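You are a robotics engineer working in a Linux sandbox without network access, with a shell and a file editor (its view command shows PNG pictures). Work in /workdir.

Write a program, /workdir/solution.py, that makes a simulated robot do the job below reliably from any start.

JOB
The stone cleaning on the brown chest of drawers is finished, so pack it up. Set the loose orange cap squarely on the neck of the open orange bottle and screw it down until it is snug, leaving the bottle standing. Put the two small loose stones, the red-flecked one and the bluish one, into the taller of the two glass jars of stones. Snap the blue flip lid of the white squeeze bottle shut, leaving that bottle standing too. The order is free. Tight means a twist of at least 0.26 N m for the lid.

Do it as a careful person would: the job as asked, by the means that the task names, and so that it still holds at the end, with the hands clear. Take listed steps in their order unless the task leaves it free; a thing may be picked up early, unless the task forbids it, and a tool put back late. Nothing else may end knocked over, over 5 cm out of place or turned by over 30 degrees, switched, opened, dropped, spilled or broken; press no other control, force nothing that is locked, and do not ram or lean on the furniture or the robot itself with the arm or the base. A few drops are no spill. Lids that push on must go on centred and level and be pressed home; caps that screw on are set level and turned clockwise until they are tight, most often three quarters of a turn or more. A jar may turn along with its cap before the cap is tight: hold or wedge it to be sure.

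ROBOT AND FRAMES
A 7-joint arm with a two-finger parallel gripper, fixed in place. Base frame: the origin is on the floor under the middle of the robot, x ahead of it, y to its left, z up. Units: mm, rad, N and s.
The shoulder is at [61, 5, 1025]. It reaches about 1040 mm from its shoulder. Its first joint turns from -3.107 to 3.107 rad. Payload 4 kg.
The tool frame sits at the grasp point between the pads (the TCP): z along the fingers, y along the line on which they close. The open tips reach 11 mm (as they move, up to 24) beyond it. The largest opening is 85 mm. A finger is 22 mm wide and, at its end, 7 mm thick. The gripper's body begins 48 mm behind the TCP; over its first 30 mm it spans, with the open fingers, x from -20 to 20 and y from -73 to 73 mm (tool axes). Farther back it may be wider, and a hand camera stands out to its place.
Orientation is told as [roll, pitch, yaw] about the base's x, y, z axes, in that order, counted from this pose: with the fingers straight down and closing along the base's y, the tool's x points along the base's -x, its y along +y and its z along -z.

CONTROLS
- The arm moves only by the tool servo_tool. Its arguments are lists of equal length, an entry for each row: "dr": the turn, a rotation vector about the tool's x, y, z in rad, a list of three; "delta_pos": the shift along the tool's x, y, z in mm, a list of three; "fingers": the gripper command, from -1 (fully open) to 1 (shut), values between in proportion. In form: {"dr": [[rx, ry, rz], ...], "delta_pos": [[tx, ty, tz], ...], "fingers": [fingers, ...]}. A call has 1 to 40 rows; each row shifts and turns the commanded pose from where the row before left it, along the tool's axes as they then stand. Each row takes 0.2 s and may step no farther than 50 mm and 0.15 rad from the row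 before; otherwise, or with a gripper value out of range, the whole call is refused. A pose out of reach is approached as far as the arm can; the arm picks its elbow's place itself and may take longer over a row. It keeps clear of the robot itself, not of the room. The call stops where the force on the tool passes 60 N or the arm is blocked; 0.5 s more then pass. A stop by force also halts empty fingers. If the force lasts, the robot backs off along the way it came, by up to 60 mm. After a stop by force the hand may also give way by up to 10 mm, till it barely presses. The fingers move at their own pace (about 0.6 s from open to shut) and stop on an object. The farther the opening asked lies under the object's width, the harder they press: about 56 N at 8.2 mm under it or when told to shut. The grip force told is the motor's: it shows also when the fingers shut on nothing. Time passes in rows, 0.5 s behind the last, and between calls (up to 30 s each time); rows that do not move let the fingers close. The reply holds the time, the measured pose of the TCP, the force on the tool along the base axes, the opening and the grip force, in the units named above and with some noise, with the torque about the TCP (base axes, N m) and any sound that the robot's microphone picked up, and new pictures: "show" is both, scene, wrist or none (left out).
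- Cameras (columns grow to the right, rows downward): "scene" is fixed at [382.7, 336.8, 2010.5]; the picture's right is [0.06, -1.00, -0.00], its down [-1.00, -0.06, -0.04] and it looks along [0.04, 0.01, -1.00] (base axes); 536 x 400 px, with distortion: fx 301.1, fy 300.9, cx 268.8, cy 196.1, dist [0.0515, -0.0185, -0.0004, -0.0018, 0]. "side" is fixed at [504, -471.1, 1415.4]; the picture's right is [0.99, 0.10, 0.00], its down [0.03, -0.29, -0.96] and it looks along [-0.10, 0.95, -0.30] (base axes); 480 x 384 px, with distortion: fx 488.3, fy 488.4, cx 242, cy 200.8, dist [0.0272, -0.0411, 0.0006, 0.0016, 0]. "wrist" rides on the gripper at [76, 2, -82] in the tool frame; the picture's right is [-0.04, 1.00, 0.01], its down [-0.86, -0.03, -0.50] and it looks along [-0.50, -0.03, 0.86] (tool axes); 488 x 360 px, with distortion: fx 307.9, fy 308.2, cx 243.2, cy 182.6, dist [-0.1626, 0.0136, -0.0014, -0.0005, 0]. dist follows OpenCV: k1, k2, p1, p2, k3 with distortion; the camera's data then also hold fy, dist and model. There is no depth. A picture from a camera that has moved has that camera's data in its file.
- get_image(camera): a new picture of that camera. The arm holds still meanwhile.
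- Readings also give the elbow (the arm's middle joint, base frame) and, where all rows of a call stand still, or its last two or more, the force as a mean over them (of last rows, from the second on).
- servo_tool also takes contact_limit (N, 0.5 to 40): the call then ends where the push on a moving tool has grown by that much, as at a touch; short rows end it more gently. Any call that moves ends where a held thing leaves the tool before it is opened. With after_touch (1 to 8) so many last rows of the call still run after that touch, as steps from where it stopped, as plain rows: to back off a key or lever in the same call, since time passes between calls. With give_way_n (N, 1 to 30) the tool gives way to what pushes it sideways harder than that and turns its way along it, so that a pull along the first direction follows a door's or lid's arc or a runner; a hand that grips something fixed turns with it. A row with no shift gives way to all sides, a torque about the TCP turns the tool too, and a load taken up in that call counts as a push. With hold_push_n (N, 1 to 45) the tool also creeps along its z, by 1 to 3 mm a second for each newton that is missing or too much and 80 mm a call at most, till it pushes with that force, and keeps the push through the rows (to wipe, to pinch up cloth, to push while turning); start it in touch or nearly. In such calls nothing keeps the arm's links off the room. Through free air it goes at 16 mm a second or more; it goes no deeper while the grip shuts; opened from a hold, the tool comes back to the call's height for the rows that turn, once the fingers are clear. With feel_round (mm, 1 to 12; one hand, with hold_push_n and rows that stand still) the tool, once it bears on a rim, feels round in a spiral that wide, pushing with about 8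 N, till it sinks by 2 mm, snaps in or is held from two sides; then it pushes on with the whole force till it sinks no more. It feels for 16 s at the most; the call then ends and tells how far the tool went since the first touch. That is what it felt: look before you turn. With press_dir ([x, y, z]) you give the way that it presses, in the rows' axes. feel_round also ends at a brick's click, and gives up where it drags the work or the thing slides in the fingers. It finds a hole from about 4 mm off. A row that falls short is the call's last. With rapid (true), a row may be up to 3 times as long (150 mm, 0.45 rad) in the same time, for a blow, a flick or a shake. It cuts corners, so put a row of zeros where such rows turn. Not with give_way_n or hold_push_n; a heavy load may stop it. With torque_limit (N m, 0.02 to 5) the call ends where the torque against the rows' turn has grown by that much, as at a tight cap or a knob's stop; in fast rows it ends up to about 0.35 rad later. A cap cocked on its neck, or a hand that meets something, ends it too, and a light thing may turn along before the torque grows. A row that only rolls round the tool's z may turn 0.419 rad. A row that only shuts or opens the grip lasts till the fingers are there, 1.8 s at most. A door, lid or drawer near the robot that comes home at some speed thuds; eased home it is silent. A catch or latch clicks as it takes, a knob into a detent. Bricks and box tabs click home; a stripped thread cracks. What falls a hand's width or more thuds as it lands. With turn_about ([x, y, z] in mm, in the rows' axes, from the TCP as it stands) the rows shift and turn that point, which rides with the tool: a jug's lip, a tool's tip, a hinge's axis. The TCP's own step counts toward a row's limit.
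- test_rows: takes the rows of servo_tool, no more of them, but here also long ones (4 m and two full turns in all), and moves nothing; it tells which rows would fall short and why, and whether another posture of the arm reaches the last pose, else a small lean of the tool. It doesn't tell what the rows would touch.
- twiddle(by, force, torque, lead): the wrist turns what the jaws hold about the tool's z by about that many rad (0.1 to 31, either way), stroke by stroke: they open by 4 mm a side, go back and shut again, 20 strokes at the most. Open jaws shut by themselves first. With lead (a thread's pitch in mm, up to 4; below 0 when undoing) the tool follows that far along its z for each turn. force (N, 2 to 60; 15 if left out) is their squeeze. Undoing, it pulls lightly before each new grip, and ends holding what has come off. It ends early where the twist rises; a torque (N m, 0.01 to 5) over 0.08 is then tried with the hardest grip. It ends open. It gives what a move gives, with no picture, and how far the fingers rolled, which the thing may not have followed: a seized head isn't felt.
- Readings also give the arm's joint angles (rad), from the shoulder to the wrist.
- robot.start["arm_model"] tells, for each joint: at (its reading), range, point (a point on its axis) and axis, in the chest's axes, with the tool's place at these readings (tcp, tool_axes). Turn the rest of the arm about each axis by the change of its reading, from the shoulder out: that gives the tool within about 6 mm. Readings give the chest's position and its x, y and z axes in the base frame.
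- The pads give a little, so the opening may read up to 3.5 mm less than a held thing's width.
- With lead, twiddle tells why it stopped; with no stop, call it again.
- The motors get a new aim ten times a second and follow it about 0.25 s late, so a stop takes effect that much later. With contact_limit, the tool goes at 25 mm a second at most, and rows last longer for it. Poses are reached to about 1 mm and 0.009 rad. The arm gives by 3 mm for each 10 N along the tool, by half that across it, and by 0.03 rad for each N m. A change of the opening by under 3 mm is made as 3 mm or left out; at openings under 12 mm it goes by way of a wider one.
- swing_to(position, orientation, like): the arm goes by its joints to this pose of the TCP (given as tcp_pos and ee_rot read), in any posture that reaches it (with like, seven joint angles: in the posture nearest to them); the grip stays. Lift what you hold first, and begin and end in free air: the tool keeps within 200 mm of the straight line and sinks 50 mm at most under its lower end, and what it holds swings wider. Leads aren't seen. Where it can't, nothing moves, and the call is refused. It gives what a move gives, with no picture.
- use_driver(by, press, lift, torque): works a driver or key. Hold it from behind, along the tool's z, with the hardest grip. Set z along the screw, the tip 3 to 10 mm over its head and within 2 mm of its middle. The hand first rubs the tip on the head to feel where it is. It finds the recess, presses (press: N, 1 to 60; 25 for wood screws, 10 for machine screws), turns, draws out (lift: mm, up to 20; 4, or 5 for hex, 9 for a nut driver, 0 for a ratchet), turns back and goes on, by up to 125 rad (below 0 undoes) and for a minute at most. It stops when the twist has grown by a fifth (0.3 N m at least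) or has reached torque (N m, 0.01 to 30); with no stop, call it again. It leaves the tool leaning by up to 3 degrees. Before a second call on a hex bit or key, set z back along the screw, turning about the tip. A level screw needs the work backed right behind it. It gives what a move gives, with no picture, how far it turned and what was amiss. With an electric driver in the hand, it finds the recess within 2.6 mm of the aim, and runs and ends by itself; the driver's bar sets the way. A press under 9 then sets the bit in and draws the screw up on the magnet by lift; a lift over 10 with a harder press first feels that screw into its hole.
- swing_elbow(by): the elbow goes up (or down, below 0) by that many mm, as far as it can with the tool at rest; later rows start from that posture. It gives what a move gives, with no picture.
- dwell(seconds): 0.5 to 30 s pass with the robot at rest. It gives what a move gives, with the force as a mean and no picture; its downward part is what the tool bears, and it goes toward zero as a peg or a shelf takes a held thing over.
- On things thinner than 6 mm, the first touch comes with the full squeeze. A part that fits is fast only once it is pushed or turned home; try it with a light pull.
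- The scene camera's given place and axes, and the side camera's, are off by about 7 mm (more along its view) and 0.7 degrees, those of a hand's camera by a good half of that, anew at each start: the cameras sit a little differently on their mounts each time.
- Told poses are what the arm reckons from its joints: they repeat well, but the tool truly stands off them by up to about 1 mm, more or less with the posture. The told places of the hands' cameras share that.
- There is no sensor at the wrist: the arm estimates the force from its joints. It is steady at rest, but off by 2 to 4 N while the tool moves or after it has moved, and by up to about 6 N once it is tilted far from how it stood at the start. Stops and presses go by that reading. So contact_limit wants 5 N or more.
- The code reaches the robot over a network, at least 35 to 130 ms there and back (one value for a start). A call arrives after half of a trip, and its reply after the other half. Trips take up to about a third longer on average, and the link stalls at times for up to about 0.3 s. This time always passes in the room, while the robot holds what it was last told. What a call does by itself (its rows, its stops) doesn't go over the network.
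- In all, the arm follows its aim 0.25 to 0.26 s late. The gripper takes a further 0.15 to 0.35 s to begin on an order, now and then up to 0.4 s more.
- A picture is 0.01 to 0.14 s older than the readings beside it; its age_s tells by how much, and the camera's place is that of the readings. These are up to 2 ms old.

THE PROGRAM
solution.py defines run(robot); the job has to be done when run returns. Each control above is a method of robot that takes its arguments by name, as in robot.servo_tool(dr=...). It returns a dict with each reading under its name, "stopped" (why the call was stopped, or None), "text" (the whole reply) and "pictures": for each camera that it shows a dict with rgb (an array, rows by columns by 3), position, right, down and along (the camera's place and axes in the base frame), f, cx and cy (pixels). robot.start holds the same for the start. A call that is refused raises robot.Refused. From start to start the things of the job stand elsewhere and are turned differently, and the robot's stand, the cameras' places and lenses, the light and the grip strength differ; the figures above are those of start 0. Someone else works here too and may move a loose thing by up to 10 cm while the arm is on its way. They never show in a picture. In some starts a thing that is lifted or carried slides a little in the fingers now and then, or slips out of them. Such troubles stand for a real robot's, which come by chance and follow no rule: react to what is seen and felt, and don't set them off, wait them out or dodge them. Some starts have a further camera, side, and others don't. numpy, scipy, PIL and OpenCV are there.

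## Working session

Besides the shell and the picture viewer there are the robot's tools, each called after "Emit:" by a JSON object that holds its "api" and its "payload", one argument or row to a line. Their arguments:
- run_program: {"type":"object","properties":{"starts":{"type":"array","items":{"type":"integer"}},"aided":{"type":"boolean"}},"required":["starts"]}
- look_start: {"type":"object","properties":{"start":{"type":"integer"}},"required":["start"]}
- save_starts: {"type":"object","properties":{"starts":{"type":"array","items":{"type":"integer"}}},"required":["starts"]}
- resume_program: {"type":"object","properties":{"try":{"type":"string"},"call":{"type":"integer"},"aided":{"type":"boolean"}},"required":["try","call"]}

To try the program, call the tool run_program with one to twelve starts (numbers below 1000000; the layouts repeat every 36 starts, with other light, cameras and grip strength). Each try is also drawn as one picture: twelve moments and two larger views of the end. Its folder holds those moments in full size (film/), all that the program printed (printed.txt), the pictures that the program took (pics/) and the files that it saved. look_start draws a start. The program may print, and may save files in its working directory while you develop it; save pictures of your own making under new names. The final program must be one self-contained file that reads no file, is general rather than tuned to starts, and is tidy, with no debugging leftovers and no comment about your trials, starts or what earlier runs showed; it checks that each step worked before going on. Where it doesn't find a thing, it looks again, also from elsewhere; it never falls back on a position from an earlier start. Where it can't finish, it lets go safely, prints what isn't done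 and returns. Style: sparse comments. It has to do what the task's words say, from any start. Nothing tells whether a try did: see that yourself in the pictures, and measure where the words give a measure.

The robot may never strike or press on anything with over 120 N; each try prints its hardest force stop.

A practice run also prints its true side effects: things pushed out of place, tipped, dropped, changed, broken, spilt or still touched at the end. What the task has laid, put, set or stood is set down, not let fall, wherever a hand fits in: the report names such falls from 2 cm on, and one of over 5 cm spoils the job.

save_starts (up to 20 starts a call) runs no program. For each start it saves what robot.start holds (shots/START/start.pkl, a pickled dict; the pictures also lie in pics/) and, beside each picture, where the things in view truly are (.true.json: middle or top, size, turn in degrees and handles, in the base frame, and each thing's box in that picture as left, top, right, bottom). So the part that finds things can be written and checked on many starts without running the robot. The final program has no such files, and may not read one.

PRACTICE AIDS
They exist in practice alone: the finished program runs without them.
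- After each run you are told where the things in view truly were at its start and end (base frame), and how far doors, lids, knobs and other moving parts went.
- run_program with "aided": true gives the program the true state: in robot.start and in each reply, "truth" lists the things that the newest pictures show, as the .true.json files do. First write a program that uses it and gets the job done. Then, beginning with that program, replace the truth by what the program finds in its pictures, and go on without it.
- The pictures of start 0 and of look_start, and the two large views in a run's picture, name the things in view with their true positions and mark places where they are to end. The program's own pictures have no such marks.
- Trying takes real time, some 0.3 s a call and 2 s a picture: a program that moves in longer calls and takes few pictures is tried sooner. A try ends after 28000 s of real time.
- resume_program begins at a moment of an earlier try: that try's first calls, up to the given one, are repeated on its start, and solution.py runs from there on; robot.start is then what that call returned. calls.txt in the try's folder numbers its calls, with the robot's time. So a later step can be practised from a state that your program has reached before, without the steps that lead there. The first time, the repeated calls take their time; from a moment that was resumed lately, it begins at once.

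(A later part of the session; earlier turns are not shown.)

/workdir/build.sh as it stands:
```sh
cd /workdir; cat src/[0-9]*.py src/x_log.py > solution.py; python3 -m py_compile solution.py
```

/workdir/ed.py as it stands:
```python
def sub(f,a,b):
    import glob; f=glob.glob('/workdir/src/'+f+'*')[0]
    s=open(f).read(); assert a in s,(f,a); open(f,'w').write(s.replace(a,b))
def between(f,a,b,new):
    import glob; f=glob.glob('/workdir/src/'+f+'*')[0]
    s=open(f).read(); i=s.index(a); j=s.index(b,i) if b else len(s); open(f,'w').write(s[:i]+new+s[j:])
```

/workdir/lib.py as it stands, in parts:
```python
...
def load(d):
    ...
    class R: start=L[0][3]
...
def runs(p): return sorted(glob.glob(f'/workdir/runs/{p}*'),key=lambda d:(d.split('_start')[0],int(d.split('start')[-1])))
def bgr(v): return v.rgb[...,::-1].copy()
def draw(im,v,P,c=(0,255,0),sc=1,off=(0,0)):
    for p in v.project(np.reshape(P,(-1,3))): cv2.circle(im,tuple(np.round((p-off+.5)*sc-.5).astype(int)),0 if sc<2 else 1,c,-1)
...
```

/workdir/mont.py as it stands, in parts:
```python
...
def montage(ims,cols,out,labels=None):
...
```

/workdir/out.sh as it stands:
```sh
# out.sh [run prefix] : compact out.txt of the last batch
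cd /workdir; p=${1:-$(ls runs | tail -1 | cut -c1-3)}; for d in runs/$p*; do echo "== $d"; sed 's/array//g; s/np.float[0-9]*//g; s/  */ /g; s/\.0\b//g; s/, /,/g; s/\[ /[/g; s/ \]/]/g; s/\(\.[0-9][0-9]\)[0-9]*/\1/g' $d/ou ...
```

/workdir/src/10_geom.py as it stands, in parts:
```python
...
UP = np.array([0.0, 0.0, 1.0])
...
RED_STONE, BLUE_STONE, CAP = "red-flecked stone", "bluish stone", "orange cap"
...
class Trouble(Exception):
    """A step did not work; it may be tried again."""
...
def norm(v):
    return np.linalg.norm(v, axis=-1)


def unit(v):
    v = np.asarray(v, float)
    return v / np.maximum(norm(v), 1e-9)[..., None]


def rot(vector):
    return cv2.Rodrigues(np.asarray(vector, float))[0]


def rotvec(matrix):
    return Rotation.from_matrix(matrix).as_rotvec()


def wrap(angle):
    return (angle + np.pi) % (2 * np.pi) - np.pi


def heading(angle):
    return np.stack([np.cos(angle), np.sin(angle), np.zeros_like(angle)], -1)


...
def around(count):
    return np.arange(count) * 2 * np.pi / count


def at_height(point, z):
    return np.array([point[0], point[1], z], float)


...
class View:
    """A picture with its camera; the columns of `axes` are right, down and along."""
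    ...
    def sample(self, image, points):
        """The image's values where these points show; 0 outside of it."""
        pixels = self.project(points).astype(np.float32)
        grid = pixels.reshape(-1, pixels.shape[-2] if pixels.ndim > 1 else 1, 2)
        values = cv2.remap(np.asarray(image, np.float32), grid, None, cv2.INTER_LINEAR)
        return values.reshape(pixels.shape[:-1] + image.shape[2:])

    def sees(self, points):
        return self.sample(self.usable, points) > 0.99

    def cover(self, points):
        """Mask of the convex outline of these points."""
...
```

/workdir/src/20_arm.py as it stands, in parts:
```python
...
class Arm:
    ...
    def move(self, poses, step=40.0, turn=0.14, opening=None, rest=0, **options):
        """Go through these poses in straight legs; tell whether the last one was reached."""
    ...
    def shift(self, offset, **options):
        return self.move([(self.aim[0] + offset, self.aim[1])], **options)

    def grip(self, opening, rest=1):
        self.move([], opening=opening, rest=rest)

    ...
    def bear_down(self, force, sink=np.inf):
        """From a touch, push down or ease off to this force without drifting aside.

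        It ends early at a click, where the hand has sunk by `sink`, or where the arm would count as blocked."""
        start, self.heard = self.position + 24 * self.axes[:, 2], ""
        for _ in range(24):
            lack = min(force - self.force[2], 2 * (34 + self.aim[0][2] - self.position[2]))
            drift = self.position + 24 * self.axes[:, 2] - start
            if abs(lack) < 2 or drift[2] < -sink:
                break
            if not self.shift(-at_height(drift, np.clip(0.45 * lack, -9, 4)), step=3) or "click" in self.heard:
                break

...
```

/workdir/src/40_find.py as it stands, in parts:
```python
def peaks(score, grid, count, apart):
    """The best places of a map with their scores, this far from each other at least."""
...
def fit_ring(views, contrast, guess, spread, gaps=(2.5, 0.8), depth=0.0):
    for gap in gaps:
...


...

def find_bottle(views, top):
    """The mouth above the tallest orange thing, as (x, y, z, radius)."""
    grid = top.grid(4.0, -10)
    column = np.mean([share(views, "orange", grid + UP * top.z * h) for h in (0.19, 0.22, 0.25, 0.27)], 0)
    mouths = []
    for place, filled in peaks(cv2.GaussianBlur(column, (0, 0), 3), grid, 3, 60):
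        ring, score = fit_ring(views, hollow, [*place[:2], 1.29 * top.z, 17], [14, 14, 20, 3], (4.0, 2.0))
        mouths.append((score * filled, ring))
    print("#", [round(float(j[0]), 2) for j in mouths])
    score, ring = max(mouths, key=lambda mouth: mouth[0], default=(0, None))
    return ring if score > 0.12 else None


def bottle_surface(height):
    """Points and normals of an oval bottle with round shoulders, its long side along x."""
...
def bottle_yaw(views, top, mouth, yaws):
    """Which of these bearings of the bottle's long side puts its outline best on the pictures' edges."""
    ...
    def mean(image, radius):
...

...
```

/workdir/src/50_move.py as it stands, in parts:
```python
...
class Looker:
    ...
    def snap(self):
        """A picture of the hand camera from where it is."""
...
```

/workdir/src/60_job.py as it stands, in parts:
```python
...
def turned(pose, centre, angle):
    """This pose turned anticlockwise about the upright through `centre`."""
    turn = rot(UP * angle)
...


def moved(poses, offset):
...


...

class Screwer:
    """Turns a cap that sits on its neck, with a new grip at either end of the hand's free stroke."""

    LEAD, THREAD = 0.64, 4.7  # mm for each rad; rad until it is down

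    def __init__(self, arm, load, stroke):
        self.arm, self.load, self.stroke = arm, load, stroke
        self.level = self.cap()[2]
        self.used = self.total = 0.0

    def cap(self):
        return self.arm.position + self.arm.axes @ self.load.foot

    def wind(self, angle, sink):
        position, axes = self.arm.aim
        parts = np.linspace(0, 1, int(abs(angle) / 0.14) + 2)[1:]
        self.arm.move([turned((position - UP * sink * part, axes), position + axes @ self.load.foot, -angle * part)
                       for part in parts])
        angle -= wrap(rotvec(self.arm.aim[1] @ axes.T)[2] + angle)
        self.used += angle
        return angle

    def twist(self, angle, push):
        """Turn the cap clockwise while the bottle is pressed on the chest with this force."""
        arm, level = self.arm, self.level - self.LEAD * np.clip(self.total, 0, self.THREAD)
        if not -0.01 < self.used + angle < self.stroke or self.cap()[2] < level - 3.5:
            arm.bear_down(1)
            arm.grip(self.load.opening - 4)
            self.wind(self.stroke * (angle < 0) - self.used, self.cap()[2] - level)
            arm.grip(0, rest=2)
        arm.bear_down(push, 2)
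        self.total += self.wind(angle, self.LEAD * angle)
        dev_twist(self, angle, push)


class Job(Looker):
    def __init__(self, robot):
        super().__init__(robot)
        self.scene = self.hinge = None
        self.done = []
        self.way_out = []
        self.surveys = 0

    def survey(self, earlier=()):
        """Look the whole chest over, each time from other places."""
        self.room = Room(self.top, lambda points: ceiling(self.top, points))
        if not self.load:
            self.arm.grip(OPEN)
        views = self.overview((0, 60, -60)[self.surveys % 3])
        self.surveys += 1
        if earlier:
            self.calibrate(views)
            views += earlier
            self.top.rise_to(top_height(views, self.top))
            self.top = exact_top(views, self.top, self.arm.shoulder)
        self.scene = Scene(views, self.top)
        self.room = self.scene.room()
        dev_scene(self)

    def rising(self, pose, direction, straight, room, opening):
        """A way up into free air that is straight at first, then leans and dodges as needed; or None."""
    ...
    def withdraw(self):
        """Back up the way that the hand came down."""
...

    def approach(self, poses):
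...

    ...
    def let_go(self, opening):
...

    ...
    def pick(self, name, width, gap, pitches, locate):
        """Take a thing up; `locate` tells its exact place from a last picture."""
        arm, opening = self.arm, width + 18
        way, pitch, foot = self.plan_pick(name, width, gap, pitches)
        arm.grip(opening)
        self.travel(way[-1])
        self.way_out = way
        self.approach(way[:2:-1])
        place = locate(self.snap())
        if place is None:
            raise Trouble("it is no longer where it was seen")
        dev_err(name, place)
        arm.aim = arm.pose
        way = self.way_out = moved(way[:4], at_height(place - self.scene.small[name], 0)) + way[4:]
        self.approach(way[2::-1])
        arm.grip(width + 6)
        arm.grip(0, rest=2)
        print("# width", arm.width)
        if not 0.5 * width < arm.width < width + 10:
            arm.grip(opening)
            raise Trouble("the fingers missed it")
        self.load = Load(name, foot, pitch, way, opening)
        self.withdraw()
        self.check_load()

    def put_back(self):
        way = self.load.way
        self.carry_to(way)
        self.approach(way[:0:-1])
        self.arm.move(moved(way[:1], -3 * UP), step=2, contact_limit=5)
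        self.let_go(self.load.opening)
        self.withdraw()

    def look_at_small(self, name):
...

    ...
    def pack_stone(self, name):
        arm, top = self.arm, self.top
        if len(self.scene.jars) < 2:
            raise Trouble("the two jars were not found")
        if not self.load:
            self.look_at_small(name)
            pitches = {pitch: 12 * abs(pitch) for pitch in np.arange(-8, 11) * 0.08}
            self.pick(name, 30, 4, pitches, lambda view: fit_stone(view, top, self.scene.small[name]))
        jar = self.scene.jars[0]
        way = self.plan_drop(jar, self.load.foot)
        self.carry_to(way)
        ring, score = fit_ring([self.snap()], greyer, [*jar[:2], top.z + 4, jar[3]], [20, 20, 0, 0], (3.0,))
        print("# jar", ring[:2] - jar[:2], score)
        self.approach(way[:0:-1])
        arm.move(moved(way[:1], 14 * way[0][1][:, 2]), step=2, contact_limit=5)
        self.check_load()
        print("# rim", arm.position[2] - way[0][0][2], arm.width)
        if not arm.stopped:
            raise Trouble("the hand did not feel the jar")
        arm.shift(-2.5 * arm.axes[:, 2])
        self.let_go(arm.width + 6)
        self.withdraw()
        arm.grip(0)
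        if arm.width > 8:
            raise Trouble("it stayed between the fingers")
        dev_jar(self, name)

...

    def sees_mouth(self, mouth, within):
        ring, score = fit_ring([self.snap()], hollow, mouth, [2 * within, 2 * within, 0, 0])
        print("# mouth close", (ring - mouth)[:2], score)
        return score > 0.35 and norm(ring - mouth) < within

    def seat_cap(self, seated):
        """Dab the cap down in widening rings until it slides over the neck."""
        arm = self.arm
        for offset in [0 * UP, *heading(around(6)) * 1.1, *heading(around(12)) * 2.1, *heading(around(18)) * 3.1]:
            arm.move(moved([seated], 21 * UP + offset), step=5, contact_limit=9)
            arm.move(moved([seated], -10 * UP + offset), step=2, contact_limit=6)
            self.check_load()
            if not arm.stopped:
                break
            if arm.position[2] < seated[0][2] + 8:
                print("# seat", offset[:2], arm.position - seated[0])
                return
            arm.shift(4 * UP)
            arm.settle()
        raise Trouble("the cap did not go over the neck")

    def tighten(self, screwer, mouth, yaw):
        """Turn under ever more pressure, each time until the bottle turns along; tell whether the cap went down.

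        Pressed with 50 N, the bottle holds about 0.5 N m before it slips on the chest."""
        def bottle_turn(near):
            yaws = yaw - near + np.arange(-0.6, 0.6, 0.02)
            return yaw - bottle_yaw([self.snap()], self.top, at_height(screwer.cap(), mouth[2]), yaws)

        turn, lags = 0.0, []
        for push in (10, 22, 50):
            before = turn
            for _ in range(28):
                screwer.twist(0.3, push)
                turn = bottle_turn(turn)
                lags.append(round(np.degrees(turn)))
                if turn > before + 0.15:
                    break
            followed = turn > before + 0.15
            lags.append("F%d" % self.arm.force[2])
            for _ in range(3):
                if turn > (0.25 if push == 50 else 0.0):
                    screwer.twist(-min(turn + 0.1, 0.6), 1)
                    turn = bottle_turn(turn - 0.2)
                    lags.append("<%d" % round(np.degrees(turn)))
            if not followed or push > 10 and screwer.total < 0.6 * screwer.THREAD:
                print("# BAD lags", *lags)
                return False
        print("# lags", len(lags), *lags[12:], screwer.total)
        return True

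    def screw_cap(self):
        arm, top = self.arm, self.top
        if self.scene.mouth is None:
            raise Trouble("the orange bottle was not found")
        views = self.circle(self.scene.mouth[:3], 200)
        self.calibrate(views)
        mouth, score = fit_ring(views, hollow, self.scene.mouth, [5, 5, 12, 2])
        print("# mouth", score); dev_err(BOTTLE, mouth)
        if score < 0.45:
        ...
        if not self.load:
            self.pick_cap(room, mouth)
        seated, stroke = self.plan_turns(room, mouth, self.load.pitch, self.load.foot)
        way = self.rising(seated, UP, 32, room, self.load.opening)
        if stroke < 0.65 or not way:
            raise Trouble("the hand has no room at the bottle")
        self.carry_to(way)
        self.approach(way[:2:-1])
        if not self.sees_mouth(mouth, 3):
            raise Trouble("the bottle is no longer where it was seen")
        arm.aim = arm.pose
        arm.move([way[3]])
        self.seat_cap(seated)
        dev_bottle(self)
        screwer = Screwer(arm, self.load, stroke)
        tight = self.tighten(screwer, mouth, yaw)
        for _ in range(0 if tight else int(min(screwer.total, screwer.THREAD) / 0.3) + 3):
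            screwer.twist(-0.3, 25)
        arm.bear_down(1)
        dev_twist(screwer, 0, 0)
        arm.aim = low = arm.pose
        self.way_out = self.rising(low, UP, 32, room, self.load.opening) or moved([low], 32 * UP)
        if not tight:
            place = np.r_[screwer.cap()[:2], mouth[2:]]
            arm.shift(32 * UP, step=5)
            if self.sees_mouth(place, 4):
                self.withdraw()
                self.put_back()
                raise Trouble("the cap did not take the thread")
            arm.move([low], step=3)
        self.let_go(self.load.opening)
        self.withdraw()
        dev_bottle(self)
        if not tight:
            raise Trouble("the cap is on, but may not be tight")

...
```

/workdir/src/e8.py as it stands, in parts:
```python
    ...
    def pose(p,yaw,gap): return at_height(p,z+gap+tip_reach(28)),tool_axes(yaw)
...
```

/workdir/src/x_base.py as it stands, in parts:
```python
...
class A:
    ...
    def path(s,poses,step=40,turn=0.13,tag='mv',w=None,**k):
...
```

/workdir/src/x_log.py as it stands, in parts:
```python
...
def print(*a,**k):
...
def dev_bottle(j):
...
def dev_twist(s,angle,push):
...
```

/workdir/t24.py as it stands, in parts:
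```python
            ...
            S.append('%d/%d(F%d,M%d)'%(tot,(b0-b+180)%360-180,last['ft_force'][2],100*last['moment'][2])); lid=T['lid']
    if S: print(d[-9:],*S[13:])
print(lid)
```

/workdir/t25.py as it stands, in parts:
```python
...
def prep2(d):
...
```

View /workdir/v/a.png

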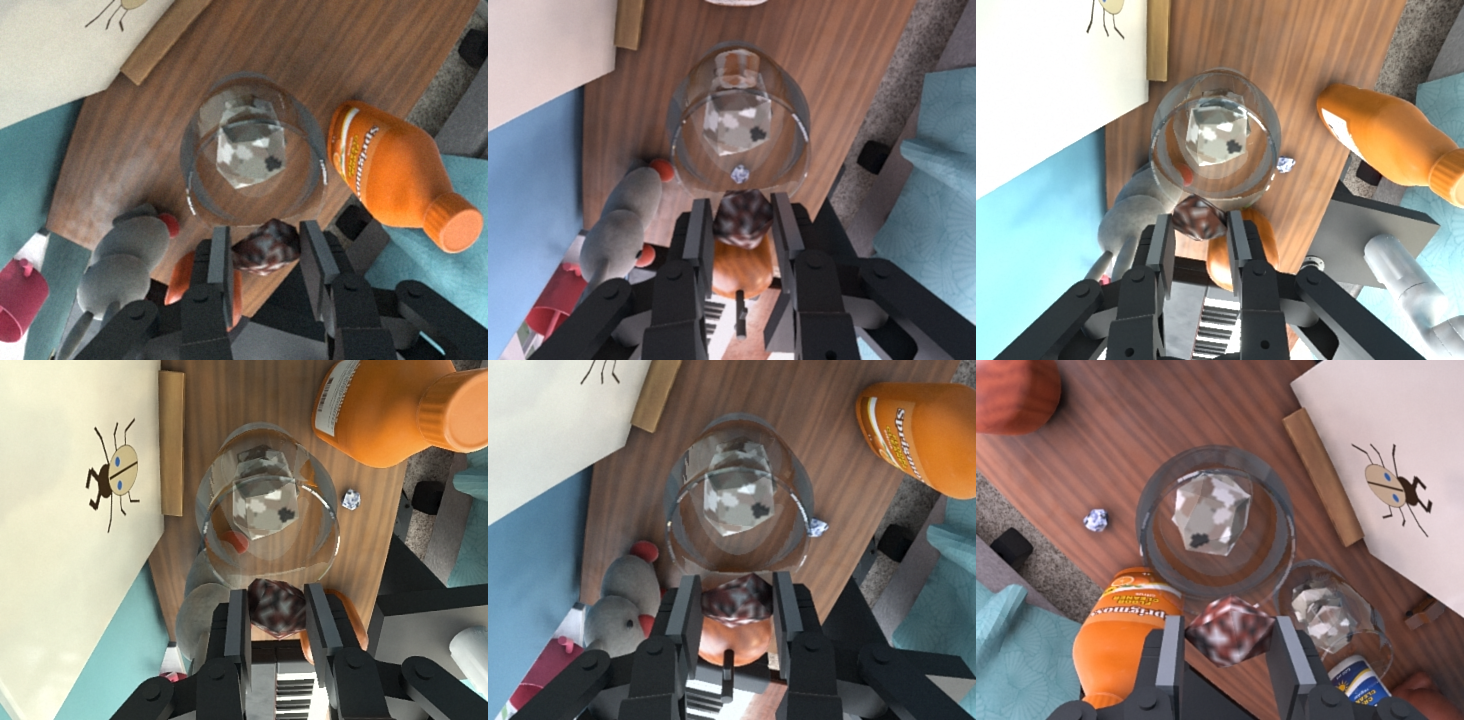

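```bash
cd /workdir && cat > t26.py <<'E'
from t25 import *
ims=[]
for d,I in (('runs/019_start3610',(17,21)),('runs/019_start3614',(2,19))):
    arm,V,T,top=prep2(d); k=0
    for v in V:
        b=v.T.get('cleaner bottle')
        if v.tag==CAP and 30<v.width<45 and norm((v.pose[0]-b['centre'])[:2])<20 and v.pose[0][2]<b['foot_top_z'][1]+20:
            if k in I:
                m=at_height(b['centre'],b['foot_top_z'][1]-15); y=np.radians(b['yaw'])+(np.pi/2 if b['size'][1]>b['size'][0] else 0)
                P,N=bottle_surface(m[2]-top.z); f=at_height(m,top.z); R=rot(UP*y)
                fa=np.sum(N*((v.eye-f)@R-P),-1)>0; o=fa&~(np.roll(fa,1,1)&np.roll(fa,-1,1)&np.roll(fa,1,0))
                im=bgr(v); draw(im,v,f+P[o]@R.T); ims.append(im[:300,60:430])
            k+=1
montage(ims,4,'v/a.png')
E
python3 t26.py
```

```text
(no output)
```

View /workdir/v/a.png

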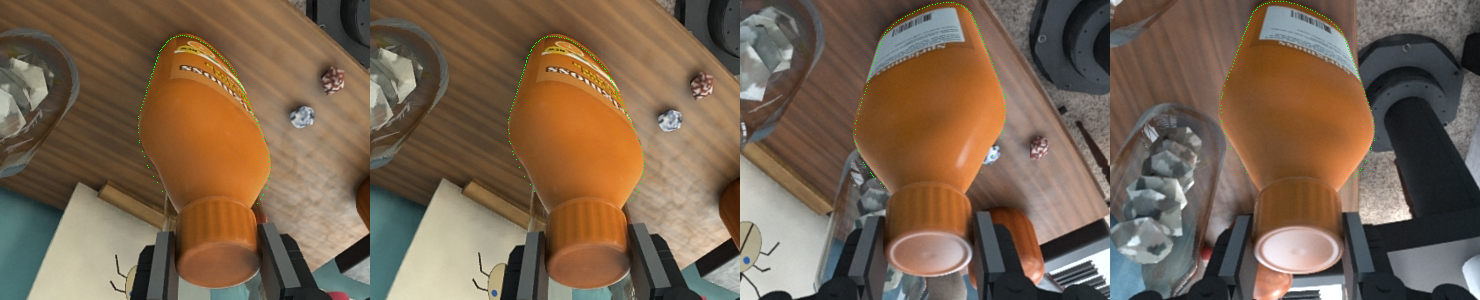

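```bash
cd /workdir && cat > t27.py <<'E'
from t25 import *
if not os.path.exists('cache/yawset.pkl'):
  D=[]
  for d in runs('019')+runs('018'):
    arm,V,T,top=prep2(d); S=[]
    for v in V:
        b=v.T.get('cleaner bottle')
        if v.tag==CAP and 30<v.width<45 and norm((v.pose[0]-b['centre'])[:2])<20 and v.pose[0][2]<b['foot_top_z'][1]+20:
            m=at_height(b['centre'],b['foot_top_z'][1]-15); y=np.radians(b['yaw'])+(np.pi/2 if b['size'][1]>b['size'][0] else 0)
            v.usable&=~v.cover(np.vstack([m+heading(around(16))*23+UP*z for z in (-5,24)]))
            S.append(({k:x for k,x in v.__dict__.items() if k in('eye','axes','focal','centre','dist','tint','usable')},m,y))
    if S: D.append((d[-9:],top.z,S[:24]))
  pickle.dump(D,open('cache/yawset.pkl','wb'))
D=pickle.load(open('cache/yawset.pkl','rb'))
def by(view,z,mouth,yaws,con,gaps,sm,r):
    foot = at_height(mouth, z)
    points, normals = bottle_surface(mouth[2] - z)
    sh=np.stack(np.meshgrid(r,r,[0.]),-1).reshape(-1,1,3)
    scores=np.zeros((len(yaws),len(sh)))
    image = np.dstack([view.tint, view.usable]).astype(np.float32)
    for i, yaw in enumerate(yaws):
        turn = rot(UP * yaw)
        facing = np.sum(normals * ((view.eye - foot) @ turn - points), -1) > 0
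        outline = facing & ~(np.roll(facing, 1, 1) & np.roll(facing, -1, 1) & np.roll(facing, 1, 0))
        places, outward = foot + points[outline] @ turn.T + sh, normals[outline] @ turn.T
        for gap in gaps:
            inner, outer = (view.sample(image, places + outward * side) for side in (-gap, gap))
            scores[i] += np.mean(con((inner - outer)[..., :3]) * inner[..., 3] * outer[..., 3],1)
    return yaws[np.argmax(ndimage.gaussian_filter1d(scores.max(1), sm / abs(yaws[1] - yaws[0])))]
c1=lambda s:np.tanh(norm(s)/.6)
c2=lambda s:np.tanh(norm(s[...,:2])/.5)
c3=lambda s:np.tanh(norm(s)/1.2)
R=np.arange(-4,4.1,2)
for name,a in dict(base=(c1,(2,4),.04,[0.]),xy=(c1,(2,4),.04,R),xy1=(c1,(1.5,),.06,R),c2=(c2,(2.,),.06,R),c3=(c3,(2.,),.08,R)).items():
    t=time.time(); o=''
    for n,z,S in D:
        E=[]
        for x,m,y in S:
            v=View.__new__(View); v.__dict__=x
            E.append(np.degrees(by(v,z,m,y+np.arange(-.45,.46,.03),*a)-y))
        o+=' %.1f/%d'%(np.sqrt(np.mean(np.square(E))),np.abs(E).max())
    print(name,o,'%.0fs'%(time.time()-t))
E
python3 t27.py
```

```text
base  2.0/3 1.5/3 2.9/8 3.7/8 1.8/3 1.9/3 1.4/3 1.6/3 2.6/5 1.6/3 3s
xy  1.7/3 2.3/5 2.8/6 5.3/10 1.9/5 1.7/3 1.2/1 1.5/1 7.1/15 1.3/1 8s
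xy1  1.5/3 2.7/6 2.2/5 3.3/10 1.6/3 1.4/3 1.4/3 1.4/3 7.4/17 1.2/3 5s
c2  2.4/5 3.0/6 3.3/5 3.0/5 2.2/5 2.7/6 2.5/5 2.1/3 6.6/13 2.5/3 5s
c3  1.6/3 2.7/6 2.4/5 3.7/8 2.1/3 1.7/3 1.4/1 1.6/3 6.7/15 1.4/3 5s
```

```bash
cd /workdir && python3 t22.py 019 | cut -c1-170; cat > t28.py <<'E'
from t25 import *
def stack_at(view, place):
    offsets = np.arange(-100.0, 101, 2)
    grid = place[:3] + np.stack(np.meshgrid(offsets, offsets, [0.0]), -1)[:, :, 0]
    grey = view.sample(view.grey & view.usable, grid)
    return peaks(cv2.GaussianBlur(grey, (0, 0), 7) - cv2.GaussianBlur(grey, (0, 0), 20), grid, 2, 50)
for d in runs('019'):
    arm,V,T,top=prep2(d); j=T['tall jar']; o=d[-5:]
    for v in V:
        if v.tag in(RED_STONE,BLUE_STONE) and 15<v.width<40 and norm((v.pose[0]-j['centre'])[:2])<60:
            p=at_height(j['centre'],top.z+.71*j['size'][2]); o+=' | '+' '.join('%s %.2f'%((q-p)[:2],s) for q,s in stack_at(v,p))
            o+=' in %.2f'%v.sample(v.grey,p+np.vstack([heading(around(16))*r for r in (8,14,20)])).mean()
    print(o)
E
python3 t28.py
```

```text
019_start1 BLOCK 30.3 flip lid [ -3.3   0.  -33.2] [-0.021 -0.031  0.007] [-0.031  0.009 -0.059  0.043 -0.009 -0.079  0.055] -> [ -7.3   0.  -56.2]
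019_start1 max 36.8 orange cap [ -3.5   3.1 -22. ] [-0.017  0.007  0.004] [ 0.003  0.003  0.019  0.006 -0.021  0.002  0.019]
19_start11 BLOCK 31.7 flip lid [  0.6   2.3 -33.4] [-0.017 -0.025  0.013] [-0.02   0.    -0.034  0.044 -0.019 -0.059  0.056] -> [  1.5   5.4 -53.6]
19_start11 max 31.7 flip lid [  0.6   2.3 -33.4] [-0.017 -0.025  0.013] [-0.02   0.    -0.034  0.044 -0.019 -0.059  0.056]
_start3600 BLOCK 29.6 flip lid [  0.7  -0.6 -33.4] [-0.021 -0.019  0.011] [-0.021 -0.007 -0.039  0.049 -0.03  -0.056  0.064] -> [ -0.   -2.1 -57. ]
_start3600 max 51.6 orange cap [ -2.1   2.1 -24.8] [-0.016  0.015  0.014] [ 0.174  0.028  0.276  0.022 -0.092  0.001 -1.093]
_start3610 max 50.0 orange cap [  0.7  -0.8 -31.1] [-0.014  0.015  0.015] [ 0.064 -0.031  0.079  0.113 -0.061 -0.085 -0.226]
_start3614 BLOCK 28.7 flip lid [ -2.2  -1.7 -32.9] [-0.028 -0.026  0.   ] [-0.022 -0.005 -0.035  0.055 -0.019 -0.076  0.04 ] -> [ -3.3  -1.5 -35.9]
_start3614 BLOCK 32.2 flip lid [ -2.1  -1.4 -33.5] [-0.004 -0.029  0.005] [-0.006 -0.019 -0.012  0.065 -0.005 -0.071  0.021] -> [ -5.5  -1.9 -52.8]
_start3614 max 49.8 orange cap [  2.7   2.3 -30.4] [-0.    -0.01   0.009] [-0.042 -0.136  0.084  0.268 -0.168 -0.254 -0.478]
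_start3619 max 53.6 orange cap [ -5.5   3.6 -27.4] [-0.013 -0.006 -0.   ] [ 0.159  0.037  0.284  0.028 -0.119  0.004 -1.093]
tart1 | [6. 4.] 0.54 [-100.   64.] 0.43 in 1.00 | [6. 4.] 0.54 [-100.   66.] 0.44 in 0.99
art11 | [100. 100.] 0.50 [0. 4.] 0.32 in 0.56 | [100.  86.] 0.54 [-48. 100.] 0.52 in 0.23
t3600 | [10. -2.] 0.51 [ 36. 100.] 0.45 in 1.00 | [10. -2.] 0.52 [-100.   -4.] 0.49 in 1.00
t3610 | [100. 100.] 0.49 [8. 2.] 0.49 in 0.92 | [100. 100.] 0.50 [22.  2.] 0.46 in 0.60
t3614 | [-100.  100.] 0.54 [6. 2.] 0.43 in 0.78 | [-100.  -20.] 0.55 [-100.  100.] 0.53 in 0.62
t3619 | [12.  4.] 0.39 [-84. -82.] 0.17 in 0.77 | [-60. -84.] 0.45 [22. 10.] 0.34 in 0.49
```

```bash
cd /workdir && cat > t28.py <<'E'
from t25 import *
for d in runs('019'):
    arm,V,T,top=prep2(d); j=T['tall jar']; o=d[-5:]
    for v in V:
        if v.tag in(RED_STONE,BLUE_STONE) and 15<v.width<40 and norm((v.pose[0]-j['centre'])[:2])<60:
            p=at_height(j['centre'],top.z+.71*j['size'][2])
            r,s=fit_ring([v],greyer,[*p[:2],p[2]-10,30],[40,40,0,0],(8.,))
            o+=' | %s %.2f'%(r[:2]-p[:2],s)+' in %.2f'%np.median(v.sample(v.pale,p+np.vstack([heading(around(16))*r for r in (8,14,20)])))
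    print(o)
E
python3 t28.py
```

```text
tart1 | [-9.6 -0.7] 0.73 in 0.30 | [-10.2  -0.5] 0.73 in 0.31
art11 | [-3.5 -5.3] 0.61 in 0.25 | [5.3 1.6] 0.59 in 0.20
t3600 | [ 8.8 -2.5] 0.62 in 0.31 | [ 8.5 -3.9] 0.64 in 0.31
t3610 | [-9.4  3.3] 0.62 in 0.29 | [21.2  2. ] 0.61 in 0.25
t3614 | [-10.    1.6] 0.59 in 0.26 | [12.7 -1.1] 0.56 in 0.26
t3619 | [-0.3  6.6] 0.66 in 0.27 | [1.2 8.1] 0.59 in 0.24
```

```bash
cd /workdir && python3 - <<'E'
from ed import *
sub('20','2 * (34 + self','2 * (31 + self')
sub('20','"""From a touch, push down or ease off to this force','"""From a touch, push down with this force')
between('60','class Screwer:','class Job(Looker)','''class Screwer:
    """Turns a cap that sits on its neck, with a new grip at either end of the hand's free stroke."""

    LEAD, THREAD = 0.64, 4.7  # mm for each rad; rad until it is down

    def __init__(self, arm, load, stroke):
        self.arm, self.load, self.stroke = arm, load, stroke
        self.level = self.cap()[2]
        self.used = self.total = 0.0

    def cap(self):
        return self.arm.position + self.arm.axes @ self.load.foot

    def wind(self, angle, shift=0.0, rate=0.14, **options):
        """Turn the hand clockwise about the cap while it shifts."""
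        position, axes = self.arm.aim
        centre = position + axes @ self.load.foot
        parts = np.linspace(0, 1, int(abs(angle) / rate) + 2)[1:]
        self.arm.move([turned((position + shift * part, axes), centre + shift * part, -angle * part)
                       for part in parts], **options)
        angle -= wrap(rotvec(self.arm.aim[1] @ axes.T)[2] + angle)
        self.used += angle
        return angle

    def ease(self, angle=0.0, rise=1.0):
        """Take the pressure off."""
        self.wind(angle, self.arm.position + rise * UP - self.arm.aim[0], step=8)

    def make_room(self, angle):
        """Grip anew if the stroke has no room for this turn, or the cap has crept up between the pads."""
        level = self.level - self.LEAD * np.clip(self.total, 0, self.THREAD)
        if not -0.01 < self.used + angle < self.stroke or self.cap()[2] < level - 3:
            self.ease()
            self.arm.grip(self.load.opening - 4)
            self.wind(self.stroke * (angle < 0) - self.used, UP * (level + 1 - self.cap()[2]))
            self.arm.grip(0, rest=2)

    def twist(self, angle, push):
        self.make_room(angle)
        self.arm.bear_down(push, 2)
        self.total += self.wind(angle, -self.LEAD * angle * UP)

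    def turn_bottle_back(self, angle):
        """Off the chest by a hair, the bottle follows without the cap coming undone."""
        count = int(angle / (self.stroke - 0.05)) + 1
        for _ in range(count):
            self.make_room(-angle / count)
            self.ease(rise=9)
            self.wind(-angle / count, rate=0.07)
            self.arm.shift(-9 * UP, step=2)

    def wrench(self):
        """Pressed on the chest with 50 N, the bottle holds some 0.5 N m before it turns along."""
        self.make_room(0.52)
        self.arm.bear_down(52, 2.5)
        dev_twist(self, 0, 1)
        self.total += self.wind(0.3, rate=0.11)
        dev_twist(self, 0, 1)
        self.ease(0.1)
        dev_twist(self, 0, 1)

    def release(self):
        """Keep turning clockwise while the fingers open, so that they cannot drag the cap back."""
        self.wind(0.1, rate=0.015, opening=self.load.opening)


''')
between('60','    def sees_mouth','    def seat_cap','''    def sees_mouth(self, mouth):
        """From just above, look past the held cap whether the mouth is at this place."""
        arm, hover = self.arm, self.arm.aim
        rim = mouth[:3] + heading(around(20)) * mouth[3]
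        for aside in (0, 20, 40, 60):
            self.approach(moved([hover], -aside * unit(hover[1][:, 0] * [1, 1, 0])))
            view = self.snap()
            if view.sees(rim).mean() > 0.7:
                break
        ring, score = fit_ring([view], hollow, mouth, [8, 8, 0, 0])
        print("# mouth close", aside, (ring - mouth)[:2], score)
        arm.aim = arm.pose
        self.approach([hover])
        return score > 0.35 and norm(ring - mouth) < 3.5

''')
between('60','    def tighten','    def screw_cap','''    def tighten(self, screwer, mouth, yaw):
        """Run the cap down until the bottle turns along, then wrench it; tell whether that worked."""
        def bottle_turn(near):
            yaws = yaw - near + np.arange(-0.7, 0.7, 0.02)
            turn = yaw - bottle_yaw([self.snap()], self.top, at_height(screwer.cap(), mouth[2]), yaws)
            lags.append(round(np.degrees(turn)))
            return turn

        turn, lags, tight = 0.0, [], False
        for push in (10, 25, 40):
            before = turn
            for _ in range(30 if push == 10 else 20):
                screwer.twist(0.3, push)
                turn = bottle_turn(turn)
                if turn > before + 0.26:
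                    break
            else:
                break
            screwer.turn_bottle_back(turn + 0.4)
            before = bottle_turn(-0.4)
            screwer.wrench()
            turn = bottle_turn(before + 0.2)
            tight = screwer.total > 0.7 * screwer.THREAD
            if turn > before + 0.22:
                break
        print("# lags", len(lags), *lags[13:], screwer.total)
        return tight

''')
between('60','''        arm.bear_down(1)
        dev_twist(screwer, 0, 0)''','''        self.withdraw()
        dev_bottle(self)''','''        dev_twist(screwer, 0, 0)
        low = arm.pose
        self.way_out = self.rising(low, UP, 32, room, self.load.opening) or moved([low], 32 * UP)
        if not tight:
            place = np.r_[screwer.cap()[:2], mouth[2:]]
            screwer.ease(rise=32)
            if self.sees_mouth(place):
                self.withdraw()
                self.put_back()
                raise Trouble("the cap did not take the thread")
            arm.move([low], step=3)
        screwer.release()
        self.let_go(self.load.opening)
''')
sub('60','self.sees_mouth(mouth, 3)','self.sees_mouth(mouth) and picked')
sub('60','''        arm.aim = arm.pose
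        arm.move([way[3]])
''','')
sub('60','''        if not self.load:
            self.pick_cap''','''        picked = not self.load
        if picked:
            self.pick_cap''')
sub('60','''        if not self.load:
            self.look_at_small(name)''','''        picked = not self.load
        if picked:
            self.look_at_small(name)''')
between('60','        ring, score = fit_ring([self.snap()], greyer','        self.approach(way[:0:-1])\n        arm.move(moved(way[:1], 14','''        if picked and not shows_stack(self.snap(), jar):
            raise Trouble("the jar is no longer where it was seen")
''')
sub('60','''        if not arm.stopped:
            raise Trouble("the hand did not feel the jar")''','''        if not arm.stopped or arm.position[2] > way[0][0][2] + 20:
            raise Trouble("the hand did not feel the jar's rim at the expected depth")''')
sub('40','def find_bottle(','''def shows_stack(view, jar):
    """Whether a picture from above has the pale stones in the middle of this jar."""
    middle = jar[:3] + np.vstack([heading(around(16)) * radius for radius in (8, 14, 20)])
    print("# jar", np.median(view.sample(view.pale, middle)))
    return np.median(view.sample(view.pale, middle)) > 0.14


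def find_bottle(''')
E
sh build.sh
```

```text
(no output)
```

Emit:
{"api": "run_program", "payload": {
  "starts": [1,11,3600,3614,3619],
  "aided": true
}}

```text
start 1: the program ran to its end; ended at 427 s after 222 calls; force stops 0; side effects: none; picture: runs/020_start1/film.png
truly, at the start (base frame, mm): cleaner bottle middle [545.0, 262.0, 871.0], turned -147.0 degrees; jasper stone middle [394.0, 250.0, 764.0], turned -73.0 degrees; tall jar middle [504.0, 398.0, 864.0], turned -75.0 degrees; sodalite stone middle [333.0, 268.0, 763.0], turned -21.0 degrees; cream cleanser flip lid middle [880.0, 340.0, 953.0], turned to 125.2 degrees (shut 0.0, open 150.0); field stone middle [502.0, 398.0, 902.0], turned 47.0 degrees; field stone middle [507.0, 396.0, 876.0], turned 82.0 degrees; field stone middle [503.0, 400.0, 850.0], turned -5.0 degrees; wooden urn middle [253.0, 340.0, 841.0], turned -93.0 degrees; sock rabbit middle [284.0, 455.0, 870.0], turned -38.0 degrees; field stone middle [506.0, 393.0, 823.0], turned -67.0 degrees; field stone middle [505.0, 397.0, 797.0], turned -79.0 degrees
truly, at the end (base frame, mm): cleaner bottle middle [548.0, 265.0, 871.0], turned -143.0 degrees; jasper stone middle [490.0, 361.0, 826.0], turned -176.0 degrees; tall jar middle [504.0, 398.0, 864.0], turned -75.0 degrees; sodalite stone middle [510.0, 441.0, 776.0], turned -14.0 degrees; cream cleanser flip lid middle [848.0, 342.0, 943.0], turned to -0.0 degrees (shut 0.0, open 150.0); cream cleanser middle [849.0, 342.0, 846.0], turned -93.0 degrees; field stone middle [769.0, 446.0, 850.0], turned 153.0 degrees; field stone middle [768.0, 445.0, 823.0], turned -73.0 degrees; short jar middle [767.0, 445.0, 834.0], turned -95.0 degrees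; lid middle [548.0, 265.0, 980.0], turned -50.0 degrees; field stone middle [766.0, 443.0, 797.0], turned 105.0 degrees; field stone middle [765.0, 445.0, 770.0], turned -69.0 degrees; baseball glove middle [1021.0, 385.0, 824.0], turned -93.0 degrees; model car middle [858.0, 492.0, 765.0], turned -93.0 degrees; field stone middle [502.0, 399.0, 902.0], turned 48.0 degrees; field stone middle [507.0, 396.0, 876.0], turned 80.0 degrees
truly, parts that move: cream cleanser flip lid turns from 0 (shut) to 150 (open) degrees: 125.2 at the start, -0 to 125.2 on the way, -0 at the end; corner chest top drawer slides from 0 (shut) to 283 (open) mm: 0 at the start, 0 to 0 on the way, 0 at the end; piano key c eight slides from 0 (shut) to 9 (open) mm: -0 at the start, -0 to -0 on the way, -0 at the end; piano key b seven slides from 0 (shut) to 9 (open) mm: -0 at the start, -0 to -0 on the way, -0 at the end

start 11: the program ran to its end; ended at 456 s after 268 calls; force stops 0; side effects: none; picture: runs/020_start11/film.png
truly, at the start (base frame, mm): cleaner bottle middle [406.0, -624.0, 892.0], turned 8.0 degrees; jasper stone middle [238.0, -575.0, 782.0], turned -122.0 degrees; tall jar middle [382.0, -501.0, 886.0], turned 174.0 degrees; sodalite stone middle [351.0, -371.0, 782.0], turned 111.0 degrees; cream cleanser flip lid middle [247.0, -856.0, 974.0], turned to 123.7 degrees (shut 0.0, open 150.0); sock rabbit middle [489.0, -320.0, 901.0], turned -115.0 degrees; field stone middle [383.0, -499.0, 925.0], turned -64.0 degrees; wooden urn middle [329.0, -242.0, 868.0], turned 175.0 degrees; field stone middle [379.0, -503.0, 898.0], turned -28.0 degrees; field stone middle [384.0, -501.0, 871.0], turned -115.0 degrees; field stone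 middle [376.0, -501.0, 844.0], turned -177.0 degrees
truly, at the end (base frame, mm): cleaner bottle middle [412.0, -637.0, 892.0], turned 5.0 degrees; jasper stone middle [387.0, -509.0, 949.0], turned -32.0 degrees; tall jar middle [382.0, -501.0, 886.0], turned 174.0 degrees; sodalite stone middle [341.0, -491.0, 787.0], turned -94.0 degrees; cream cleanser flip lid middle [256.0, -826.0, 964.0], turned to -0.0 degrees (shut 0.0, open 150.0); cream cleanser middle [256.0, -826.0, 866.0], turned 163.0 degrees; lid middle [412.0, -637.0, 1004.0], turned -101.0 degrees; field stone middle [356.0, -730.0, 871.0], turned 14.0 degrees; field stone middle [355.0, -728.0, 844.0], turned 147.0 degrees; short jar middle [357.0, -727.0, 854.0], turned 125.0 degrees; field stone middle [356.0, -725.0, 817.0], turned -35.0 degrees; field stone middle [358.0, -727.0, 789.0], turned 151.0 degrees; field stone middle [383.0, -500.0, 925.0], turned -64.0 degrees; field stone middle [379.0, -504.0, 898.0], turned -29.0 degrees; baseball glove middle [358.0, -1033.0, 845.0], turned 175.0 degrees; field stone middle [384.0, -501.0, 871.0], turned -116.0 degrees
truly, parts that move: cream cleanser flip lid turns from 0 (shut) to 150 (open) degrees: 123.7 at the start, -0 to 123.7 on the way, -0 at the end; piano key a sharp seven slides from 0 (shut) to 10 (open) mm: -0 at the start, -0 to -0 on the way, -0 at the end; piano key c eight slides from 0 (shut) to 10 (open) mm: -0 at the start, -0 to -0 on the way, -0 at the end; piano key g sharp seven slides from 0 (shut) to 10 (open) mm: -0 at the start, -0 to -0 on the way, -0 at the end; piano key b seven slides from 0 (shut) to 10 (open) mm: -0 at the start, -0 to -0 on the way, -0 at the end; piano key f sharp seven slides from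 0 (shut) to 10 (open) mm: -0 at the start, -0 to -0 on the way, -0 at the end; corner chest top drawer slides from 0 (shut) to 291 (open) mm: 0 at the start, 0 to 0 on the way, 0 at the end

start 3600: the program ran to its end; ended at 418 s after 204 calls; force stops 0; side effects: none; picture: runs/020_start3600/film.png
truly, at the start (base frame, mm): cleaner bottle middle [367.0, 316.0, 975.0], turned 84.0 degrees; jasper stone middle [155.0, 325.0, 856.0], turned -39.0 degrees; tall jar middle [324.0, 511.0, 968.0], turned -94.0 degrees; sodalite stone middle [259.0, 379.0, 855.0], turned 137.0 degrees; cream cleanser flip lid middle [766.0, 478.0, 1056.0], turned to 142.6 degrees (shut 0.0, open 150.0)
truly, at the end (base frame, mm): cleaner bottle middle [371.0, 317.0, 975.0], turned 84.0 degrees; tall jar middle [324.0, 511.0, 968.0], turned -94.0 degrees; sodalite stone middle [298.0, 473.0, 921.0], turned -96.0 degrees; cream cleanser flip lid middle [730.0, 477.0, 1051.0], turned to -0.0 degrees (shut 0.0, open 150.0); cream cleanser middle [730.0, 477.0, 945.0], turned -86.0 degrees; field stone middle [618.0, 533.0, 952.0], turned -157.0 degrees; field stone middle [619.0, 531.0, 922.0], turned -24.0 degrees; short jar middle [617.0, 530.0, 934.0], turned -45.0 degrees; field stone middle [618.0, 528.0, 893.0], turned 155.0 degrees; field stone middle [616.0, 529.0, 863.0], turned -19.0 degrees; baseball glove middle [915.0, 548.0, 928.0], turned -86.0 degrees; lid middle [371.0, 317.0, 1097.0], turned 172.0 degrees; model car middle [716.0, 644.0, 860.0], turned -86.0 degrees; mounted sketch middle [438.0, 651.0, 1011.0], turned 8.0 degrees; field stone middle [323.0, 506.0, 1011.0], turned 27.0 degrees; field stone middle [328.0, 507.0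, 982.0], turned 65.0 degrees
truly, parts that move: cream cleanser flip lid turns from 0 (shut) to 150 (open) degrees: 142.6 at the start, -0 to 142.6 on the way, -0 at the end; corner chest top drawer slides from 0 (shut) to 317 (open) mm: 0 at the start, 0 to 0 on the way, 0 at the end; piano key c eight slides from 0 (shut) to 11 (open) mm: -0 at the start, -0 to -0 on the way, -0 at the end; piano key b seven slides from 0 (shut) to 11 (open) mm: -0 at the start, -0 to -0 on the way, -0 at the end

start 3614: the program ran to its end; ended at 377 s after 212 calls; force stops 0; side effects: none; picture: runs/020_start3614/film.png
truly, at the start (base frame, mm): cleaner bottle middle [562.0, 262.0, 858.0], turned -111.0 degrees; jasper stone middle [375.0, 260.0, 752.0], turned 127.0 degrees; tall jar middle [479.0, 423.0, 852.0], turned -88.0 degrees; sodalite stone middle [413.0, 306.0, 752.0], turned 121.0 degrees; cream cleanser flip lid middle [863.0, 330.0, 957.0], turned to 133.0 degrees (shut 0.0, open 150.0); wooden urn middle [279.0, 392.0, 833.0], turned -77.0 degrees; field stone middle [477.0, 424.0, 890.0], turned 34.0 degrees
truly, at the end (base frame, mm): cleaner bottle middle [561.0, 260.0, 858.0], turned -104.0 degrees; jasper stone middle [443.0, 403.0, 761.0], turned -29.0 degrees; tall jar middle [478.0, 424.0, 852.0], turned -88.0 degrees; sodalite stone middle [461.0, 458.0, 759.0], turned 157.0 degrees; cream cleanser flip lid middle [827.0, 334.0, 948.0], turned to -0.0 degrees (shut 0.0, open 150.0); cream cleanser middle [827.0, 334.0, 843.0], turned -96.0 degrees; field stone middle [677.0, 351.0, 837.0], turned 105.0 degrees; lid middle [561.0, 260.0, 966.0], turned 72.0 degrees; field stone middle [675.0, 350.0, 811.0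], turned -122.0 degrees; short jar middle [675.0, 351.0, 821.0], turned -144.0 degrees; field stone middle [673.0, 351.0, 785.0], turned 56.0 degrees; field stone middle [674.0, 353.0, 759.0], turned -117.0 degrees; baseball glove middle [1000.0, 370.0, 812.0], turned -96.0 degrees; model car middle [845.0, 482.0, 757.0], turned -96.0 degrees; mounted sketch middle [584.0, 540.0, 886.0], turned -13.0 degrees; field stone middle [478.0, 424.0, 890.0], turned 33.0 degrees
truly, parts that move: cream cleanser flip lid turns from 0 (shut) to 150 (open) degrees: 133 at the start, -0 to 133 on the way, -0 at the end; corner chest top drawer slides from 0 (shut) to 280 (open) mm: 0 at the start, 0 to 0 on the way, 0 at the end

start 3619: the program ran to its end; ended at 407 s after 211 calls; force stops 0; side effects: none; picture: runs/020_start3619/film.png
truly, at the start (base frame, mm): cleaner bottle middle [289.0, 414.0, 970.0], turned -171.0 degrees; jasper stone middle [360.0, 594.0, 852.0], turned 148.0 degrees; tall jar middle [438.0, 454.0, 964.0], turned -162.0 degrees; sodalite stone middle [303.0, 532.0, 852.0], turned -33.0 degrees; cream cleanser flip lid middle [402.0, 38.0, 1056.0], turned to 146.0 degrees (shut 0.0, open 150.0); field stone middle [445.0, 248.0, 947.0], turned 68.0 degrees; cream cleanser middle [402.0, 77.0, 944.0], turned -180.0 degrees; field stone middle [444.0, 249.0, 918.0], turned -159.0 degrees; short jar middle [444.0, 251.0, 930.0], turned 180.0 degrees; field stone middle [438.0, 456.0, 1006.0], turned -41.0 degrees; field stone middle [436.0, 450.0, 977.0], turned -5.0 degrees; field stone middle [442.0, 251.0, 889.0], turned 20.0 degrees; lid middle [300.0, 179.0, 854.0], turned 178.0 degrees; field stone middle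 [440.0, 455.0, 947.0], turned -92.0 degrees; mounted sketch middle [584.0, 357.0, 998.0], turned -102.0 degrees; field stone middle [444.0, 252.0, 860.0], turned -154.0 degrees
truly, at the end (base frame, mm): cleaner bottle middle [296.0, 413.0, 970.0], turned -170.0 degrees; jasper stone middle [470.0, 481.0, 854.0], turned 156.0 degrees; tall jar middle [438.0, 454.0, 964.0], turned -162.0 degrees; sodalite stone middle [465.0, 421.0, 859.0], turned 20.0 degrees; cream cleanser flip lid middle [402.0, 77.0, 1052.0], turned to -0.0 degrees (shut 0.0, open 150.0); cream cleanser middle [402.0, 77.0, 944.0], turned -180.0 degrees; field stone middle [445.0, 248.0, 947.0], turned 68.0 degrees; field stone middle [444.0, 249.0, 918.0], turned -159.0 degrees; short jar middle [444.0, 251.0, 930.0], turned 180.0 degrees; field stone middle [442.0, 251.0, 889.0], turned 20.0 degrees; baseball glove middle [463.0, -110.0, 923.0], turned -180.0 degrees; lid middle [296.0, 413.0, 1091.0], turned 59.0 degrees; field stone middle [444.0, 252.0, 860.0], turned -154.0 degrees; model car middle [569.0, 78.0, 854.0], turned -180.0 degrees; mounted sketch middle [584.0, 357.0, 998.0], turned -102.0 degrees; field stone middle [434.0, 459.0, 1006.0], turned -41.0 degrees
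truly, parts that move: cream cleanser flip lid turns from 0 (shut) to 150 (open) degrees: 146 at the start, -0 to 146 on the way, -0 at the end; corner chest top drawer slides from 0 (shut) to 313 (open) mm: 0 at the start, 0 to 0 on the way, 0 at the end
```

```bash
cd /workdir && sh out.sh | grep "==\|lags\|# tw\|mouth close\|# jar\|lid close\|Error" | awk '/^==/{printf "\n"} {printf "%s ", $0}'; echo; sed -i 's/\*S\[13:\])/*[s for s,p in zip(S[1:],S) if s.split("(")[0]!=p.split("(")[0]][-9:])/; /^print(lid)/d' t24.py; python3 t24.py 020
```

```text
== runs/020_start1 # mouth close 20 [-0.18 -0.14] 0.84 # lags 18 0 9 21 -23 -7 5.09 # tw 31:-2 28:0 3:-9 4:-9 sunk 13.4 G 37 # jar 0.29 # jar 0.25 # lid close [0.09 -0.23] 0.97 
== runs/020_start11 # mouth close 0 [1.03 -0.63] 0.95 # lags 19 -6 3 13 31 -28 1 5.39 # tw 37:16 32:13 0:21 1:19 sunk 2.4 G 81.5 # jar 0.24 # jar 0.18 # lid close [0.16 -0.28] 0.95 
== runs/020_start3600 # mouth close 20 [-0.19 0.21] 0.79 # lags 19 1 0 6 24 -24 -1 5.39 # tw 52:12 48:29 2:-15 3:-12 sunk 3.9 G 79.3 # jar 0.31 # jar 0.24 # lid close [0.24 0.6] 0.47 
== runs/020_start3614 # mouth close 20 [-0.46 0.12] 0.93 # lags 19 0 2 10 29 -25 -7 5.39 # tw 43:-21 40:22 -3:-11 -4:-9 sunk 2 G 48.6 # jar 0.23 # jar 0.22 # lid close [1.14 -0.93] 0.95 
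== runs/020_start3619 # mouth close 20 [-0.05 0.17] 0.88 # lags 19 -1 2 9 25 -23 0 5.39 # tw 51:-8 49:18 0:-3 0:-3 sunk 4.3 G 35.2 # jar 0.26 # jar 0.22 # lid close [-0.38 -0.12] 0.69 
20_start1 241/0(F9,M-1) 251/7(F10,M1) 254/21(F9,M10) 255/-23(F-8,M-19) 254/-22(F3,M-13) 255/-23(F21,M-12) 254/-22(F31,M-1) 257/-9(F28,M1) 258/-4(F3,M-10)
0_start11 270/31(F9,M9) 271/31(F3,M0) 270/31(F0,M-14) 271/4(F-8,M28) 270/-22(F-8,M-9) 271/-22(F37,M20) 270/-4(F32,M15) 270/2(F0,M21) 270/3(F-1,M8)
start3600 259/0(F9,M-9) 271/5(F9,M15) 270/23(F12,M-7) 271/23(F-8,M-25) 270/-24(F-8,M-6) 271/-24(F33,M-5) 270/-7(F48,M28) 271/-1(F2,M-15) 271/0(F1,M-5)
start3614 255/2(F8,M-2) 269/5(F8,M0) 269/22(F9,M12) 270/-30(F-9,M-20) 269/-29(F-5,M-9) 268/-29(F43,M-20) 270/-14(F40,M22) 269/-7(F-3,M-12) 270/-7(F1,M-21)
start3619 225/0(F11,M-15) 242/0(F10,M-16) 260/0(F10,M-5) 270/6(F10,M-9) 270/23(F11,M-5) 270/-25(F-9,M-14) 270/-8(F49,M19) 270/-2(F0,M-3) 270/-1(F0,M-12)
```

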